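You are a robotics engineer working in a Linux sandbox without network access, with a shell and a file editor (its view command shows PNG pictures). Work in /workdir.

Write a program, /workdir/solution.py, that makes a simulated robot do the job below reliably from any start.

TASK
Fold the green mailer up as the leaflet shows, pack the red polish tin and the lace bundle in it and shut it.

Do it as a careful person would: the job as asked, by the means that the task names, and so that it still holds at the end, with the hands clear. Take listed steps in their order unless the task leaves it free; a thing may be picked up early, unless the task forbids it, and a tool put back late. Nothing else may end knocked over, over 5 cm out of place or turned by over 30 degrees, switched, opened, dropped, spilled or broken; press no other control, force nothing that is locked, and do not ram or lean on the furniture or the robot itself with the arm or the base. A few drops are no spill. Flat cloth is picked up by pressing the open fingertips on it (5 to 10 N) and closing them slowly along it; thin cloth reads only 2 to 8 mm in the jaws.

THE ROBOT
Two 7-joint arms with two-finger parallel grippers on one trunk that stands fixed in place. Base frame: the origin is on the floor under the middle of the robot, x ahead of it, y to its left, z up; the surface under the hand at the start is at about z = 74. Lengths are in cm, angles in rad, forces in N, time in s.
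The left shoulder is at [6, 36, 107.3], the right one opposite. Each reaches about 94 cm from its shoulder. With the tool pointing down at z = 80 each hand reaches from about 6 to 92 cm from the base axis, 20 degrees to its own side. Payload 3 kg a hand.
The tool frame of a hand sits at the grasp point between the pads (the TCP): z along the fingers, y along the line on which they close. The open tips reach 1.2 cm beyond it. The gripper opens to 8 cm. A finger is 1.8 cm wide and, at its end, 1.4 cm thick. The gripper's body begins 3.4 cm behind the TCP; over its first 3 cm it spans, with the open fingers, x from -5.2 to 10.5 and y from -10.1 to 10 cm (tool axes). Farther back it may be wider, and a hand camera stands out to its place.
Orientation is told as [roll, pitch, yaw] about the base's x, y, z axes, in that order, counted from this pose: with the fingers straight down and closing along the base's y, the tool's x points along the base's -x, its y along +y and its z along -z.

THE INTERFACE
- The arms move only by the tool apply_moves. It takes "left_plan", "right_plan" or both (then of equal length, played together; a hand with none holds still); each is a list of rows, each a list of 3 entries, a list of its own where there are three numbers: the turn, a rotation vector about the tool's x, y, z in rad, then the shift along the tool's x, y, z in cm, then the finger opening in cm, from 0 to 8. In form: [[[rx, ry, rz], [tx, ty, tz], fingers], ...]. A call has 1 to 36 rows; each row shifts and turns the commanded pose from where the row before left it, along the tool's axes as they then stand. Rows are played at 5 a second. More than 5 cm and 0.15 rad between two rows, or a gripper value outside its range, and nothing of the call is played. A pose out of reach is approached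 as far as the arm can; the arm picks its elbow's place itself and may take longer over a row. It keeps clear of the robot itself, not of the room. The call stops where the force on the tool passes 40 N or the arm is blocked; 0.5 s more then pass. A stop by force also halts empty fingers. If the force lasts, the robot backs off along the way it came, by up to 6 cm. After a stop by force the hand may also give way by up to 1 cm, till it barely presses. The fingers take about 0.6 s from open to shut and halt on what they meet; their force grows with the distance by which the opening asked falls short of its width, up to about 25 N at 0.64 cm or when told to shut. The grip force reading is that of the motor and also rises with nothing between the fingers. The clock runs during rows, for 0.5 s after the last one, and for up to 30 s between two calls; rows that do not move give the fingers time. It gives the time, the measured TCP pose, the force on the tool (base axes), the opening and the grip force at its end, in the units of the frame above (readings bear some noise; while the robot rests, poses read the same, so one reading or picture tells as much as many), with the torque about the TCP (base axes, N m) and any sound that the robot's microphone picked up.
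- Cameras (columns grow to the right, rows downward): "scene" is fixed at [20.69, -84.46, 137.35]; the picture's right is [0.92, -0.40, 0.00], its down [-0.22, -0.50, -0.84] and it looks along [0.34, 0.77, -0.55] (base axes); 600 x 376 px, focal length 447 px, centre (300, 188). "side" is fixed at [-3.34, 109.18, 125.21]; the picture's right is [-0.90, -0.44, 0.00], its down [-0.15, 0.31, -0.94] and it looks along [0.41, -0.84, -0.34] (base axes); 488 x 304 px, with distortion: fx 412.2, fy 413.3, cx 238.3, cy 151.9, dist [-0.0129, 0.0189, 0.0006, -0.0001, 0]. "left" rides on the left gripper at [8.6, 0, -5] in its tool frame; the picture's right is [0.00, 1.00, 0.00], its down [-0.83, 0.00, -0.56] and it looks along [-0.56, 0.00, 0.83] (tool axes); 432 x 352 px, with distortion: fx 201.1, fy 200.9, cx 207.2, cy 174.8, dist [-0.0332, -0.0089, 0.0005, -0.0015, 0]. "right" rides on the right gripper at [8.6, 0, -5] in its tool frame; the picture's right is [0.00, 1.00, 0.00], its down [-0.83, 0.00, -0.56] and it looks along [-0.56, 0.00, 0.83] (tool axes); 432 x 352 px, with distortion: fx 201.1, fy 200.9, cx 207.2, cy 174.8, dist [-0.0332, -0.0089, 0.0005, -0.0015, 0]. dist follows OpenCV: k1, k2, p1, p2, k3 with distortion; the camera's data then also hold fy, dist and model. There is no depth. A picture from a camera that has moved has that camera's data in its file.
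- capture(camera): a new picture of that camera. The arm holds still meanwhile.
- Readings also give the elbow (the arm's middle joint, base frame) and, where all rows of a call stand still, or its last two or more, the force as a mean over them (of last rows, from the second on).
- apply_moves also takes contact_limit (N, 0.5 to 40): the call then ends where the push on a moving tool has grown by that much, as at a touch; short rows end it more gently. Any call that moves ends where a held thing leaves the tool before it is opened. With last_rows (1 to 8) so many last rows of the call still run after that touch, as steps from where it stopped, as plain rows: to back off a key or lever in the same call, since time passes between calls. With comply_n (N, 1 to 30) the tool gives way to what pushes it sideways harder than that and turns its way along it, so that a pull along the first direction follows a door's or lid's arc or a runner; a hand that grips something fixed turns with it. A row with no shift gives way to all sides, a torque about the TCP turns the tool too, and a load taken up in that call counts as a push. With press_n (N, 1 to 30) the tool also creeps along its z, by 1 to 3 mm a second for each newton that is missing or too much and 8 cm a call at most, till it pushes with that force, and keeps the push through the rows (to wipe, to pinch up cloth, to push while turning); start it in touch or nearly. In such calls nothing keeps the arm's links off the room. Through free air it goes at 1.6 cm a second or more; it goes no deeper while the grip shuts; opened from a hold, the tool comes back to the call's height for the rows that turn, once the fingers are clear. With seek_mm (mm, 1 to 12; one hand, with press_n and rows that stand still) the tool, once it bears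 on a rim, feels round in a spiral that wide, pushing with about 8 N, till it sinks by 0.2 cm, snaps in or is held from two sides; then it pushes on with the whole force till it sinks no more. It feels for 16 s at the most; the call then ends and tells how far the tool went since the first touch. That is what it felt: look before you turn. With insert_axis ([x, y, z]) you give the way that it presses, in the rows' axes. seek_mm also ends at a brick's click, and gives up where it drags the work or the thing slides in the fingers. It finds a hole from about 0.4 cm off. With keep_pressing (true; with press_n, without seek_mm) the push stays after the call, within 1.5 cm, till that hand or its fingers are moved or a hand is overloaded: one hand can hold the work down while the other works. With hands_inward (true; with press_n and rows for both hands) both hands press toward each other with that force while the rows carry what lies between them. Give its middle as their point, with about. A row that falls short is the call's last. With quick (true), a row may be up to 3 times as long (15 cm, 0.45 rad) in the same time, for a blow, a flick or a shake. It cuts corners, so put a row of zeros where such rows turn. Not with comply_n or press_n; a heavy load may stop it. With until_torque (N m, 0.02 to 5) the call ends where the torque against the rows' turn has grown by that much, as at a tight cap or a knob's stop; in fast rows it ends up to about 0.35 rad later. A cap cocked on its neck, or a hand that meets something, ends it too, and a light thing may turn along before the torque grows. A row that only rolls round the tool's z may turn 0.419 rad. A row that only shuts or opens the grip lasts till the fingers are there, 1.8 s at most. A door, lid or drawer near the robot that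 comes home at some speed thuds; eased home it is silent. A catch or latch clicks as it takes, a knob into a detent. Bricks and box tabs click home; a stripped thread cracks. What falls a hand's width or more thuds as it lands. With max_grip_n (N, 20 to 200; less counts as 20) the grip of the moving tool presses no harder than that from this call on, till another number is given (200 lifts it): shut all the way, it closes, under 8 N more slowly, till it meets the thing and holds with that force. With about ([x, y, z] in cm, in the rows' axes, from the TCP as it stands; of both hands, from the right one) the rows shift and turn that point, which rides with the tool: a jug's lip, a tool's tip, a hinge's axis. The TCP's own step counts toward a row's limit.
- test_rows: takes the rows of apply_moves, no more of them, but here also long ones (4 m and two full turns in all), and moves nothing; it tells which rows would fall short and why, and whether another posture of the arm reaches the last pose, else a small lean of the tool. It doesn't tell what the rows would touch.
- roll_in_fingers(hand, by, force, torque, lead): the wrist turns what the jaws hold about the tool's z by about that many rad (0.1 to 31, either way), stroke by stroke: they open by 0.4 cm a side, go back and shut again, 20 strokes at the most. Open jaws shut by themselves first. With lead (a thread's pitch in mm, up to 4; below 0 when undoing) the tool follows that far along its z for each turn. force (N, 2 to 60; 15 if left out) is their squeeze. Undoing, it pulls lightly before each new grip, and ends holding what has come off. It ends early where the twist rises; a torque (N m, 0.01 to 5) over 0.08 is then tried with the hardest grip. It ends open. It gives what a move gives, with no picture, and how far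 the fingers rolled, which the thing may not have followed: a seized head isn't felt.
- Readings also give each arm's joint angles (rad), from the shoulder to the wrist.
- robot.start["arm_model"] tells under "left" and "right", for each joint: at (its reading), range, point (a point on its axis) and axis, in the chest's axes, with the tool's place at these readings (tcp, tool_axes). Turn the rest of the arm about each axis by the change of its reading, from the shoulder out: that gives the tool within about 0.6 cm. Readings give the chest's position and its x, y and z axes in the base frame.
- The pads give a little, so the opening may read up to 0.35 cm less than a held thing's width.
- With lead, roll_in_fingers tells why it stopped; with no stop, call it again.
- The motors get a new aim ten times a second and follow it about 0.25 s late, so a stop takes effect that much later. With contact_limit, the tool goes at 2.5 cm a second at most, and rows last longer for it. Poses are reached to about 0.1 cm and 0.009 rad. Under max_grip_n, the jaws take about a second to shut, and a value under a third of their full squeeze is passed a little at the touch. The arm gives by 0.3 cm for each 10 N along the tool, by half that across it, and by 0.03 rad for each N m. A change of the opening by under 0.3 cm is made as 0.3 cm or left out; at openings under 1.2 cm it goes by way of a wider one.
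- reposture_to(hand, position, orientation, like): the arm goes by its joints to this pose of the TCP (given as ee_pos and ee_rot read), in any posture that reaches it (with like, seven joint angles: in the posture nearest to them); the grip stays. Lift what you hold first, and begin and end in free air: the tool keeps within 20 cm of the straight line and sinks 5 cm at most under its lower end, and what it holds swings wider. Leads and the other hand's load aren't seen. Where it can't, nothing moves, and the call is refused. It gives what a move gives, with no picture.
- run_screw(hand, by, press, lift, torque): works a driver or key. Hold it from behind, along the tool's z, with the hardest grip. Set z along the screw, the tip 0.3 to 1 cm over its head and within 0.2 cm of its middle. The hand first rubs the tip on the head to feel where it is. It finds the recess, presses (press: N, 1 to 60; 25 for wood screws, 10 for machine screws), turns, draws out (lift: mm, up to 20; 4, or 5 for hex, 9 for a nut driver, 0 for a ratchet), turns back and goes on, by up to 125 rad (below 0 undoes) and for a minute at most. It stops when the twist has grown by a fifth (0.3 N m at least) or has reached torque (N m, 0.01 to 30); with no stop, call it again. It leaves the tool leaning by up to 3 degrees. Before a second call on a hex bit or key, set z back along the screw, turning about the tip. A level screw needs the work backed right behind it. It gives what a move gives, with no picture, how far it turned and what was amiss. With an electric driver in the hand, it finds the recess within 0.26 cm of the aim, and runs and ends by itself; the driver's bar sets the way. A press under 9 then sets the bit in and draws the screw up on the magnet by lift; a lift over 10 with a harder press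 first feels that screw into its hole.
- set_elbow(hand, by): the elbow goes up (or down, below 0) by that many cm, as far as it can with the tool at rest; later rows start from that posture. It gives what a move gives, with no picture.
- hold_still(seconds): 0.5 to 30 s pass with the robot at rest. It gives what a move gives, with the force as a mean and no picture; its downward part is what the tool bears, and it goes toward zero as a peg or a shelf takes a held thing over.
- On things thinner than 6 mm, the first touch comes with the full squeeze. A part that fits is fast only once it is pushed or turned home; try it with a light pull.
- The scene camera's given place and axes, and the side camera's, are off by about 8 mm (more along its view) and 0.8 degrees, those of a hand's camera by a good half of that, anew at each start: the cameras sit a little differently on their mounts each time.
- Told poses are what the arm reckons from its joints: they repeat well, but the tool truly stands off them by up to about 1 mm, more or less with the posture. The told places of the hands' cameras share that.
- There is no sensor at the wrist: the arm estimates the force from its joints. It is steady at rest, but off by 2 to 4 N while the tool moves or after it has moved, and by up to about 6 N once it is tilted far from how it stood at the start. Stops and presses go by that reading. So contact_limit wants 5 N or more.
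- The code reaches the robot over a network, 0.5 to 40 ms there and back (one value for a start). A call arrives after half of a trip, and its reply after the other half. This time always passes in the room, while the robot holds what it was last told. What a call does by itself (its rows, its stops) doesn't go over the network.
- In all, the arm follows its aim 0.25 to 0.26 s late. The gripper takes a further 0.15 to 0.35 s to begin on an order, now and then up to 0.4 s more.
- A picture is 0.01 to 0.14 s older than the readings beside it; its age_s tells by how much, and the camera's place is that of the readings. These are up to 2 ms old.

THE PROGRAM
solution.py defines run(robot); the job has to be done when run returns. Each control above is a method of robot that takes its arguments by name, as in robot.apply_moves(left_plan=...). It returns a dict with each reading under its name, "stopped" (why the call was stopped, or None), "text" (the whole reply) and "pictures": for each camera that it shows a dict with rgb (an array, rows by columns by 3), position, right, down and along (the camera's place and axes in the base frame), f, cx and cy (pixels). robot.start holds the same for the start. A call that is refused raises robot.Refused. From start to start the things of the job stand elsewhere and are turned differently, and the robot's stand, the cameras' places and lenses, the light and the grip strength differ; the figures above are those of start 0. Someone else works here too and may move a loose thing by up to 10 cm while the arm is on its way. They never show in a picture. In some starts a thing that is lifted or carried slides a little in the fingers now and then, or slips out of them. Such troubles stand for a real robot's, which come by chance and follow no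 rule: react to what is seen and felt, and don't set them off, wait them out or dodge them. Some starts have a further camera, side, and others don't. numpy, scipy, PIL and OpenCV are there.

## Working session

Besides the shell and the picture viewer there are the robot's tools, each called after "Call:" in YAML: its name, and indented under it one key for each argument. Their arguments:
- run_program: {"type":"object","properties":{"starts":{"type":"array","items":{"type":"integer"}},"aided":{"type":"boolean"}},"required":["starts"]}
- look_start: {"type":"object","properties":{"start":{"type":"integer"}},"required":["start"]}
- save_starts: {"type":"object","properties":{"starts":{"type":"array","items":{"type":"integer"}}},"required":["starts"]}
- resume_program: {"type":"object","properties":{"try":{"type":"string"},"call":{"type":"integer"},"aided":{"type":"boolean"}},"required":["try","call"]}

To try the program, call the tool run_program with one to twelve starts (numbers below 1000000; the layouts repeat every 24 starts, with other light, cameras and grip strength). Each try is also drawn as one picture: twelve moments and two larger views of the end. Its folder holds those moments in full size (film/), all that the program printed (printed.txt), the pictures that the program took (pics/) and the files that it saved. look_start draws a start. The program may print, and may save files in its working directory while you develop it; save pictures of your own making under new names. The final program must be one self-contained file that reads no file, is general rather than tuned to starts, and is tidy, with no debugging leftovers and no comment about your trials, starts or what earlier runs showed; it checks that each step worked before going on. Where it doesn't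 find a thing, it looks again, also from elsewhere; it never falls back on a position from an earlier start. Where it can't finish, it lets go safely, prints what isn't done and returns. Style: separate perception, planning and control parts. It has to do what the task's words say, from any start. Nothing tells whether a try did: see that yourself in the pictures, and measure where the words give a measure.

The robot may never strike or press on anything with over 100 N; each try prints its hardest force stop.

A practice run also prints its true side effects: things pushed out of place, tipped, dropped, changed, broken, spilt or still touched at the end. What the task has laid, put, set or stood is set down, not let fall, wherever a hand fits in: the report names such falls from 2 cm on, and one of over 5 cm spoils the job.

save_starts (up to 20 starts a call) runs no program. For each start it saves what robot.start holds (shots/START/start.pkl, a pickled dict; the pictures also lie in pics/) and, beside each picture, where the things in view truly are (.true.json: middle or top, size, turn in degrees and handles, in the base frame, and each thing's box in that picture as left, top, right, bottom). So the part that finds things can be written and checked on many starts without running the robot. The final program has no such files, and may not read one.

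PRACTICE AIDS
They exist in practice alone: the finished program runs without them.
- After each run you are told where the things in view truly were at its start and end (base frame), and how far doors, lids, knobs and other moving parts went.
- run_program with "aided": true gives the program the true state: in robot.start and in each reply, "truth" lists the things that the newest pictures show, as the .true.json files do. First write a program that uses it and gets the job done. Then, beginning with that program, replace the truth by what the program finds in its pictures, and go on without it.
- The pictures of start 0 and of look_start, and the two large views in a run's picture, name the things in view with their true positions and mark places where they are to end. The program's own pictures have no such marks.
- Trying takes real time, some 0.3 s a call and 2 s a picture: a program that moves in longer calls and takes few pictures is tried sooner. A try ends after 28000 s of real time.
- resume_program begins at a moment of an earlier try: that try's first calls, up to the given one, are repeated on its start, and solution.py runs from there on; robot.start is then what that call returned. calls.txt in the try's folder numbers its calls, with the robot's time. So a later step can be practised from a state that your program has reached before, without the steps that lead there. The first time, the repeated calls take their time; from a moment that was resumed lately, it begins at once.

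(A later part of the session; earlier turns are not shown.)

```bash
cd /workdir; ls; ls dev src runs | head -120
```

```text
__pycache__
dev
pics
runs
shots
solution.py
src
start0
tmp
dev:
dbg.py
geo.py
kin.py
last.sh
lay.py
lib0.py
mk.sh
mont.py
off.py
sd.py
steps.py
steps2.py
top.py
vis.py

runs:
003_start10
004_start10
005_start10
006_start10
007_start10
008_start10
009_start6
010_start6
011_start22
012_start22
013_start22
014_start17
015_start22
016_start22
017_start22
018_start13
019_start13
020_start13
021_start13
022_start13
023_start13
024_start13
025_start10
025_start13
026_start13
027_start13
028_start13
029_start13
030_start13
031_start13
032_start13
033_start13
034_start13
035_start13
036_start13
037_start13
038_start13
039_start13
040_start13
041_start13
042_start13
043_start13
044_start13
045_start13
046_start13
047_start13
048_start13
049_start13
050_start13
051_start13
052_start13
053_start13
054_start13

src:
a_base.py
c_arm.py
e_ctl.py
f_fold.py
```

```bash
cd /workdir; cat src/a_base.py src/e_ctl.py src/f_fold.py
```

```text
"""Fold a flat mailer blank into a box, pack a tin and a lace bundle in it and shut it.

Units are cm, N and degrees. The mailer frame has its origin on the table under the middle of
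the box's base, X toward the lid, Y to the left of X and Z up.
"""
import re

import cv2
import numpy as np
from scipy.optimize import least_squares
from scipy.spatial.transform import Rotation

LEFT, RIGHT = "left", "right"
OTHER = {LEFT: RIGHT, RIGHT: LEFT}
HAND_ON = {1: LEFT, -1: RIGHT}      # the hand that works on the +Y and on the -Y side
TOOL_DOWN = np.diag([-1.0, 1.0, -1.0])
TIP = 1.2                           # the finger tips lie this far beyond the TCP
TRAVEL = 103.0                      # a hand at this height passes over everything on the table
PARK = {LEFT: (48.0, 42.0, 108.0), RIGHT: (48.0, -30.0, 110.0)}
FINGER = 1.4                        # thickness of a finger at its tip


class Failure(Exception):
    """A step could not be done."""


# =================================================================================== geometry

def sin(deg):
    return np.sin(np.radians(deg))


def cos(deg):
    return np.cos(np.radians(deg))


def wrap(deg):
    return (deg + 180.0) % 360.0 - 180.0


def spin(axis, deg):
    """Rotation matrix about a unit axis."""
    x, y, z = axis
    k = np.array([[0.0, -z, y], [z, 0.0, -x], [-y, x, 0.0]])
    return np.eye(3) + sin(deg) * k + (1.0 - cos(deg)) * k @ k


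def yaw(deg):
    return spin((0, 0, 1), deg)


def rotvec(matrix):
    return Rotation.from_matrix(matrix).as_rotvec()


def down(camera_heading):
    """Tool pointing down, with its camera toward this heading."""
    return yaw(camera_heading - 180.0) @ TOOL_DOWN


def lean(heading, deg):
    """Rotation that tips the top of the tool toward this heading."""
    return spin((-sin(heading), cos(heading), 0.0), deg)


def pad(rot, opening, heading, along=TIP):
    """Tool coordinates of a point on the pad of the finger that lies toward this heading."""
    side = np.sign(rot[:, 1] @ (cos(heading), sin(heading), 0.0))
    return np.array([0.0, side * opening / 2.0, along])


def lowest_tip(rot, opening):
    """Height of the lowest corner of the finger tips over the point midway between them."""
    reach = opening / 2.0 + FINGER
    return -0.88 * abs(rot[2, 0]) - reach * abs(rot[2, 1])


class Pose:
    """Where a hand is to be: TCP position, tool axes and finger opening."""

    def __init__(self, position, rot, opening):
        self.p, self.rot, self.opening = np.array(position, float), rot, float(opening)

    def shifted(self, shift):
        return Pose(self.p + shift, self.rot, self.opening)

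    def raised(self, height):
        return self.shifted((0.0, 0.0, height))

    def backed(self, distance):
        return self.shifted(-distance * self.rot[:, 2])

    def pitched(self, deg):
        """Turned about the closing line, so that the tool leans toward its camera."""
        return Pose(self.p, self.rot @ spin((0, 1, 0), -deg), self.opening)

    def opened(self, opening):
        return Pose(self.p, self.rot, opening)

    def toward(self, other, share):
        turn = Rotation.from_rotvec(rotvec(self.rot.T @ other.rot) * share).as_matrix()
        return Pose(self.p + (other.p - self.p) * share, self.rot @ turn, other.opening)

    def steps_to(self, other, step, turn):
        angle = np.degrees(np.linalg.norm(rotvec(self.rot.T @ other.rot)))
        return int(max(1, np.ceil(max(np.linalg.norm(other.p - self.p) / step, angle / turn) - 1e-6)))


class Frame:
    """A frame that stands on the table."""

    def __init__(self, origin, heading):
        self.origin, self.heading, self.rot = np.array(origin, float), float(heading), yaw(heading)

    def world(self, points):
        return np.asarray(points, float) @ self.rot.T + self.origin

    def local(self, points):
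        return (np.asarray(points, float) - self.origin) @ self.rot

    def pose(self, point, rot, opening, tool_point=(0.0, 0.0, TIP)):
        """The hand pose that puts a point of the tool on a point of this frame."""
        rot = self.rot @ rot
        return Pose(self.world(point) - rot @ np.asarray(tool_point, float), rot, opening)

    def carried(self, pose, goal):
        """A hand pose that moves along when this frame moves to the goal frame."""
        return Pose(goal.world(self.local(pose.p)), goal.rot @ self.rot.T @ pose.rot, pose.opening)

    def toward(self, other, share):
        return Frame(self.origin + (other.origin - self.origin) * share,
                     self.heading + wrap(other.heading - self.heading) * share)


def polar(centre, radius, deg):
    """(outward, up) of a point on a panel that is folded up by deg about a crease at centre."""
    return centre[0] + radius * cos(deg), centre[1] + radius * sin(deg)


def dense(start, path, step, turn):
    poses = []
    for goal in path:
        n = start.steps_to(goal, step, turn)
        poses += [start.toward(goal, (i + 1) / n) for i in range(n)]
        start = goal
    return poses


# ============================================================================ control: hands

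class Hands:
    """Moves the two hands through poses in the base frame."""

    STIFFNESS = 28.0    # N for each cm that a hand is sent into what it touches

    def __init__(self, robot):
        self.robot, self.state = robot, robot.start
        self.arm = {hand: Kinematics(robot.start, hand) for hand in OTHER}
        self.aim = {hand: self.measured(hand) for hand in OTHER}
        self.rest_force = {hand: np.zeros(3) for hand in OTHER}

    def measured(self, hand):
        rot = Rotation.from_euler("xyz", self.state[hand + "_ee_rot"]).as_matrix() @ TOOL_DOWN
        return Pose(self.state[hand + "_ee_pos"], rot, np.clip(self.opening(hand), 0.0, 8.0))

    def opening(self, hand):
        return self.state[hand + "_opening"]

    def joints(self, hand):
        return np.array(self.state[hand + "_joint angles"])

    def force(self, hand):
        return np.array(self.state[hand + "_ft_force"]) - self.rest_force[hand]

    def tare(self, hand):
        self.rest_force[hand] = np.array(self.state[hand + "_ft_force"])

    def play(self, paths, step=3.0, turn=7.0, carrying=False, **options):
        """Plays paths (hand: poses, equally many for both). Tells why it stopped early, if it did."""
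        rows = {hand: [] for hand in paths}
        last = {hand: self.aim[hand] for hand in paths}
        for goals in zip(*paths.values()):
            goals = dict(zip(paths, goals))
            n = max(last[hand].steps_to(goals[hand], step, turn) for hand in paths)
            for hand in paths:
                rows[hand] += [last[hand].toward(goals[hand], (i + 1) / n) for i in range(n)]
            last = goals
        while any(rows.values()):
            total = len(next(iter(rows.values())))
            size = -(-total // -(-total // 36))
            plans = {hand + "_plan": [self.row(hand, pose) for pose in rows[hand][:size]] for hand in paths}
            self.state = self.robot.apply_moves(**plans, **options)
            why = self.state["stopped"] or next((key for key in self.state if "out of reach" in key), None)
            if why:
                size = min(size, int(re.search(r"row (\d+)|$", why).group(1) or size))
                for hand in paths:
                    self.aim[hand] = self.measured(hand).opened(rows[hand][size - 1].opening)
                if carrying or "held thing left" not in why:
                    return why
                for hand in paths:      # a panel that springs off the pads is no reason to stop
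                    rows[hand].insert(size, rows[hand][size - 1])
            rows = {hand: poses[size:] for hand, poses in rows.items()}
        return None

    def row(self, hand, pose):
        here, self.aim[hand] = self.aim[hand], pose
        return [rotvec(here.rot.T @ pose.rot).tolist(), (here.rot.T @ (pose.p - here.p)).tolist(), pose.opening]

    def move(self, hand, path, step=3.0, turn=7.0, **options):
        """Like play for one hand, but a stop is a failure."""
        why = self.play({hand: path if isinstance(path, list) else [path]}, step, turn, **options)
        if why:
            raise Failure(f"the {hand} hand was stopped: {why}")

    def grip(self, hand, opening, **options):
        self.move(hand, self.aim[hand].opened(opening), **options)

    def press(self, hand, newtons, travel=1.2):
        """Sends the hand down (or up) until it bears on the work with this force."""
        start = self.aim[hand].p[2]
        for _ in range(8):
            missing = newtons - self.force(hand)[2]
            room = travel - (start - self.aim[hand].p[2])
            if abs(missing) < 2.5 or room < 0.05:
                break
            self.move(hand, self.aim[hand].raised(-min(room, np.clip(missing / self.STIFFNESS, -0.6, 0.6))), 0.15)
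        return self.force(hand)[2] > 0.6 * newtons

    def rise(self, hand, height):
        """Straight up to this height, as far as the arm reaches."""
        if self.aim[hand].p[2] < height - 0.5:
            self.play({hand: [self.aim[hand].raised(height - self.aim[hand].p[2])]}, 4.5)

    def park(self, hand):
        """Takes a hand up and out to its own side."""
        self.rise(hand, TRAVEL)
        here = self.aim[hand]
        self.play({hand: [Pose(PARK[hand], here.rot, here.opening)]}, 4.5)

    def fly(self, hand, path, height=TRAVEL):
        """Goes at this height to over the first pose of a path, in a posture that suits the whole path."""
        arm = self.arm[hand]
        over = path[0].raised(max(0.0, height - path[0].p[2]))
        self.rise(hand, over.p[2])
        direct, _ = arm.follow(self.joints(hand), dense(self.aim[hand], [over] + path, 8.0, 20.0))
        if direct < 0.5:
            parked = Pose(PARK[hand], over.rot, over.opening)
            score, q = arm.posture_for([parked, over] + path)
            self.trace(hand, score, direct, q)
            if max(score, direct) < 0.0:
                raise Failure(f"the {hand} hand cannot reach its work")
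            if score > direct + 0.1 or direct < 0.0:
                self.park(hand)
                angles = Rotation.from_matrix(over.rot @ TOOL_DOWN.T).as_euler("xyz")
                self.state = self.robot.reposture_to(hand=hand, position=parked.p.tolist(),
                                                     orientation=angles.tolist(), like=q.tolist())
                self.aim[hand] = self.measured(hand).opened(self.aim[hand].opening)
        self.move(hand, over, 4.5, 8.0)

    def trace(self, hand, score, direct, q): print('   fly', hand, '%.2f %.2f' % (score, direct), q)



# ======================================================================= planning: the folds

BASE_X, BASE_Y = 5.65, 9.83                  # creases round the base
WALL, ROLL, SIDE_TIP, FLAP_TIP = 6.27, 16.8, 22.8, 28.5
AXIS = 0.15                                  # height of the creases over the table


def base_hold(box, x, y, camera, tilt, opening, height=0.3):
    """Finger tips on the base of the box, the tool leaning toward its camera."""
    rot = lean(camera, tilt) @ down(camera)
    return box.pose((x, y, height - lowest_tip(rot, opening)), rot, opening)


class Crease:
    """Hand poses for a panel that folds up about a level crease, with the fingers closing across it.

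    The panel lies toward heading, the crease is offset from the middle of the base, and the hand
    works at the place along (to the left of heading).
    """

    def __init__(self, box, heading, offset, along, camera):
        self.box, self.heading, self.offset, self.along, self.camera = box, heading, offset, along, camera

    def at(self, out, up, roll, opening=8.0, reach=TIP):
        """The outer pad, at reach along the finger, on a point beyond the crease."""
        rot = lean(self.heading, roll) @ down(self.camera)
        point = yaw(self.heading) @ (self.offset + out, self.along, up)
        return self.box.pose(point, rot, opening, pad(rot, opening, self.heading, reach))

    def pad(self, radius, deg, roll, opening=8.0, reach=TIP):
        return self.at(*polar((0.0, AXIS), radius, deg), roll, opening, reach)

    def pinch(self, radius, deg, opening=0.0):
        """The fingers astride the panel, with the TCP at this radius."""
        return self.pad(radius, deg, 90.0 - deg, 0.0, 0.0).opened(opening)

    def closing(self, radius, deg):
        """From the outer pad flat on the panel to a pinch."""
        return [self.pad(radius, deg - 2.0, 90.0 - deg, opening, 0.0) for opening in (8, 6.5, 5, 3.5, 2, 1.5, 1.5)
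                ] + [self.pinch(radius, deg)] * 3


def tilted(box, pose, heading, offset, deg):
    """A hand pose turned about a line on the table, so that what lies toward heading rises."""
    turn = lean(box.heading + heading, -deg)
    pivot = box.world(yaw(heading) @ (offset, 0.0, 0.0))
    return Pose(pivot + turn @ (pose.p - pivot), turn @ pose.rot, pose.opening)
```

```bash
cd /workdir; cat dev/steps2.py; cat dev/mk.sh; cat dev/last.sh
```

```text
LID_L=FLAP_TIP-BASE_X
def hook_path(M,s):
    C=Crease(M,0,BASE_X,2*s,-90*s); L=LID_L
    return [C.at(L+2,2.1,25,8,-.3)]+[C.pad(L-.1,t,25,8,-.3) for t in range(5,66,6)]+[C.pad(L-1.5,t,max(0,90-t)) for t in range(71,132,6)]

def presser(M,s):
    def P(r,t,g=0):
        roll=np.clip(160-t,0,28); rot=lean(0,roll)@down(-90*s); o,z=polar((0,AXIS),r,t)
        return M.pose((BASE_X+o+.15*sin(t),1*s,z-.15*cos(t)),rot,g,pad(rot,g+2.8,180))
    return P

def take_front(H,D,s,t=None):
    M=D.look('take',('scene','left','right')); ot=HAND_ON[-s]; F=front_hold(M,s); t=t or D.a['fw']
    H.fly(ot,[F(t,4).backed(5),F(t),F(90)]); H.move(ot,F(t,4).backed(5)); H.tare(ot); H.move(ot,F(t,4),1.5); H.move(ot,[F(t,1.5)]*3+[F(t)]*4); return D.look('front held')

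def back_stroke(H,D,s):
    M=D.look(); me,ot=HAND_ON[-s],HAND_ON[s]; grip=H.aim[ot]; L=LID_L
    st=hook_path(M,s)[:16]
    H.fly(me,st,95); H.move(me,st[0]); H.tare(me); H.tare(ot)
    H.move(ot,tilted(M,grip,0,-11.9,5.5),.7,2); D.look('tilted')
    H.move(me,st[1],.7); H.move(ot,grip,.4,1.5); D.look('propped')
    H.press(ot,15,2); D.look('held')
    held(H,me,ot,15,[st[2:]],1.5); D.look('stroke')
    C=Crease(M,0,BASE_X,2*s,-90*s)
    H.move(me,st[:7:-1]+[C.pad(L-.1,34,25,8,-.3),C.pad(L+2,28,25,8,-.3)],2); H.move(ot,grip); H.rise(me,98); return D.look('free')

def back_press(H,D,s,top=151):
    M=D.look('press'); me,ot=HAND_ON[-s],HAND_ON[s]; L=LID_L
    hold=base_hold(M,0,18.6*s,90*s,15,7)
    H.fly(ot,[hold],88); H.move(ot,hold.raised(.7),1); H.tare(ot); H.move(ot,hold,.2); H.press(ot,16); M=D.look('held')
    P=presser(M,s); t0=D.a['bw']+D.a['lid']*.7-13
    H.fly(me,[P(L+2,t0),P(L,132),P(5.2,132),P(5.2,165)]); H.move(me,P(L+2,t0)); H.tare(me); H.move(me,P(L-1.3,t0)); D.look('under')
    held(H,me,ot,16,[[P(L-1.3-min(t,90)/180,t) for t in list(np.arange(t0,130,6))+[132]]],2); D.look(132)
    H.move(me,[P(r,132) for r in (17,12,8,5.2)],1.2); D.look('slid')
    for t in range(140,top+25,5):
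        why=H.play({me:[P(5.2,t)]},.25); D.look(t)
        if why or D.a['bw']>=top-1: print(why); break
    H.move(me,[P(5.2,t) for t in list(range(t,132,-8))+[132]],.7); H.move(me,[P(r,132) for r in (8,12,17,L-1.8)]); H.move(me,[P(L-1.8,t) for t in range(126,72,-6)]+[P(L+3,76)]); D.look('released')
    H.move(ot,H.aim[ot].backed(8)); H.park(me); return D.look('back done')

def drag(H,D,me,G):
    M=D.look(); grip=H.aim[me]
    H.move(me,[M.carried(grip.raised(.4),M.toward(G,f)) for f in (0,.25,.5,.75,1)],1.5,4); H.move(me,H.aim[me].raised(-.4)); return D.look('dragged')

def front_hold(M,s,y=7,pitch=12):
    C=Crease(M,180,BASE_X,y*s,-90*s); return lambda t,g=0: C.pinch(4.35,t,g).pitched(pitch)

def front_path(M,s):
    C=Crease(M,180,BASE_X,5.5*s,-90*s)
    return lambda t,b=0,g=0: tilted(M,C.pinch(4.35,t,g),180,-BASE_X,b)
def front_wall(H,D,s):
    M=D.look(); me,ot=HAND_ON[-s],HAND_ON[s]; grip=H.aim[ot]; F=front_path(M,s); T=36
    H.fly(me,[F(14,T,5).backed(6),F(14,T),F(57),F(90),F(115)],103); H.tare(me)
    H.move(ot,[tilted(M,grip,180,-BASE_X,b) for b in range(6,T+1,6)],1,3); D.look('tilted'); print(M.local(D.T['front wall']['centre']),M.local(F(0,T).p))
    H.move(me,F(14,T,5).backed(6)); H.move(me,F(14,T,5),1); H.move(me,[F(14,T,1.5)]*3+[F(14,T)]*4); D.look('caught')
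    p=H.aim[ot].opened(5); H.move(ot,[p]*3+[p.backed(5),p.backed(5).shifted(M.rot@(0,8*s,6))],2); D.look('freed'); print(M.local(D.T['front wall']['pivot']))
    H.move(me,[F(14+(T-b)*1.25,b) for b in range(T-6,-1,-6)],1); D.look('lowered'); print(M.local(D.T['front wall']['pivot']))
    H.move(me,[F(t) for t in (68,76,84,90,98,106,115)]); D.look(115);  print(M.local(D.T['front wall']['pivot']))
    H.move(me,[F(t) for t in (106,98,90,82,74,66,60)]); p=F(60,0,4); H.move(me,[p,p,p,p.backed(5)]); return D.look('front done')

def back_ear_path(M,s,x=8.7):
    pts=((x,18,7.2,8,9),(x,13.2,3.8,8,9),(6,13.1,3.8,8,4),(3.6,12.6,3.8,6,0),(2.3,11,3.8,4,0),(2.0,9.5,3.8,3,0))
    out=[]
    for x,y,z,g,r in pts:
        rot=lean(90*s,56)@yaw(0)@down(-90*s); rot=lean(180,r)@rot
        out.append(M.pose((x,s*y,z),rot,g,pad(rot,g,0)))
    return out

class Side(Crease):
    def __init__(s,M,side,x=-1,cam=180): Crease.__init__(s,M,90*side,BASE_Y,-side*x,cam)
    def face(s,d,rho,a=90):
        return polar(polar(polar(polar((0,AXIS),6.29,a),.68,a+d/2),rho,a+d),.15,a+d-90)
    def near(s,out,up,g,roll=0):
        return s.at(out+g*cos(roll),up-g*sin(roll),roll,g)
def raise_path(C):
    return [C.at(15,1.6,38),C.at(11,1.6,38)]+[C.pad(r,t,38) for r,t in ((11,14),(10.8,22),(10.6,30),(10.6,40))]+[C.pad(10.8,t,38,g) for t,g in ((50,7),(60,6),(70,5),(80,5),(90,5))]+[C.at(*C.face(d,4.4),38,5) for d in (15,30,45,60)]
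def transfer_path(C):
    p=C.face(60,4.4)
    return [C.at(*p,38,g) for g in (4,3,2,1,0,0,0)]+[C.near(*C.face(d,4.),0,r) for d,r in ((68,25),(77,12),(86,0))]+[C.near(*C.face(86,4.),g,0) for g in (1.5,3,4.5,6,6.4,6.4,6.4)]
def clamp_path(C):
    out=[]
    for d,w in ((95,1.8),(105,1.8),(115,1.3),(125,.6),(135,.3),(145,.2),(155,.2),(162,.2),(168,.2),(174,.2)):
        o,z=C.face(d,4.); out.append(C.near(o,max(z,2.3),w-o))
    return out

def ears(H,D,s,top=156):
    M=D.look('ears',('scene','left','right')); me=HAND_ON[s]; cams=('scene',me)
    P=back_ear_path(M,s); H.fly(me,P); H.tare(me); H.move(me,P[:2],2); D.look('astride',cams)
    H.move(me,P[2:],.8); D.look('ear1',cams)
    H.move(me,P[-1].backed(8).raised(2),2); D.look('free',cams)
    for e in (-1,1):
        P,Q=sweep_path(M,s,e)
        H.fly(me,P,84 if e>0 else 90); H.move(me,P[:2],1.5); D.look('behind',cams)
        H.move(me,P[2:],.8); D.look('swept',cams)
        H.move(me,Q,1.2); D.look('free',cams)
def sweep_path(M,s,e):
    rot=lean(180,31 if e>0 else 0)@down(180)
    def P(x,y):
        g=np.clip(20-2*y,0,8); return M.pose((x,s*y,3.8 if e>0 else 3.3),rot,g,pad(rot,g+FINGER,-90*s))
    way=[(2.4,15.5),(2.4,10),(2.5,7.6),(2.9,6.9)] if e>0 else [(-8.8,13.3),(-5.5,13.6),(-3.4,12.8),(-2.5,11),(-2.5,10),(-2.5,7.6),(-2.9,6.9)]
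    path=[P(*w) for w in way]
    return [path[0].backed(6)]+path, [path[-2],path[-3],P(2.4*e,12),P(2.4*e,12).backed(6)]

def side(H,D,s,F,tilt=8,pivot=22.8):
    M=D.look('side'); me,ot=HAND_ON[s],HAND_ON[-s]; C=Side(M,s); cams=('scene',me); grip=H.aim[ot]
    R,T,K=raise_path(C),transfer_path(C),clamp_path(C)
    H.fly(me,R+T+K,88); H.move(me,R[0]); H.tare(me)
    H.move(ot,tilted(M,grip,90*s,-pivot,tilt),1,3); D.look('tilted')
    H.move(me,R[1],1); H.move(ot,grip,1,3); D.look('propped')
    H.move(me,R[2:6],1); D.look('hooked')
    H.move(me,R[6:11],1); D.look('upright',cams)
    H.move(me,R[11:],.7); D.look('bent',cams)
    H.move(me,T[:7],.7); D.look('closed',cams)
    H.move(me,T[7:10],.5); D.look('level',cams)
    H.move(me,T[10:],.7); D.look('astride',cams)
    for p in K: H.move(me,[p]*2,.3); snd(H,me); D.look('roll',cams)
    return C

def snd(H,me):
    print('    grip',H.state[me+'_finger_force'],[l[:150] for l in H.state['text'].split('\n') if any(w in l for w in ('sound','heard','click','thud','crack'))])
#!/bin/bash
# solution.py = src parts + debug helpers + test read from stdin
cd /workdir; cat src/*.py dev/dbg.py dev/steps.py dev/steps2.py - > solution.py; python3 -m py_compile solution.py
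#!/bin/bash
for d in $(ls -d /workdir/runs/* | tail -${1:-1}); do echo $d calls $(tail -1 $d/calls.txt | cut -d' ' -f1); tail -5 $d/printed.txt; f=$(find $d -name log.txt); [ -n "$f" ] && cat $f; done
```

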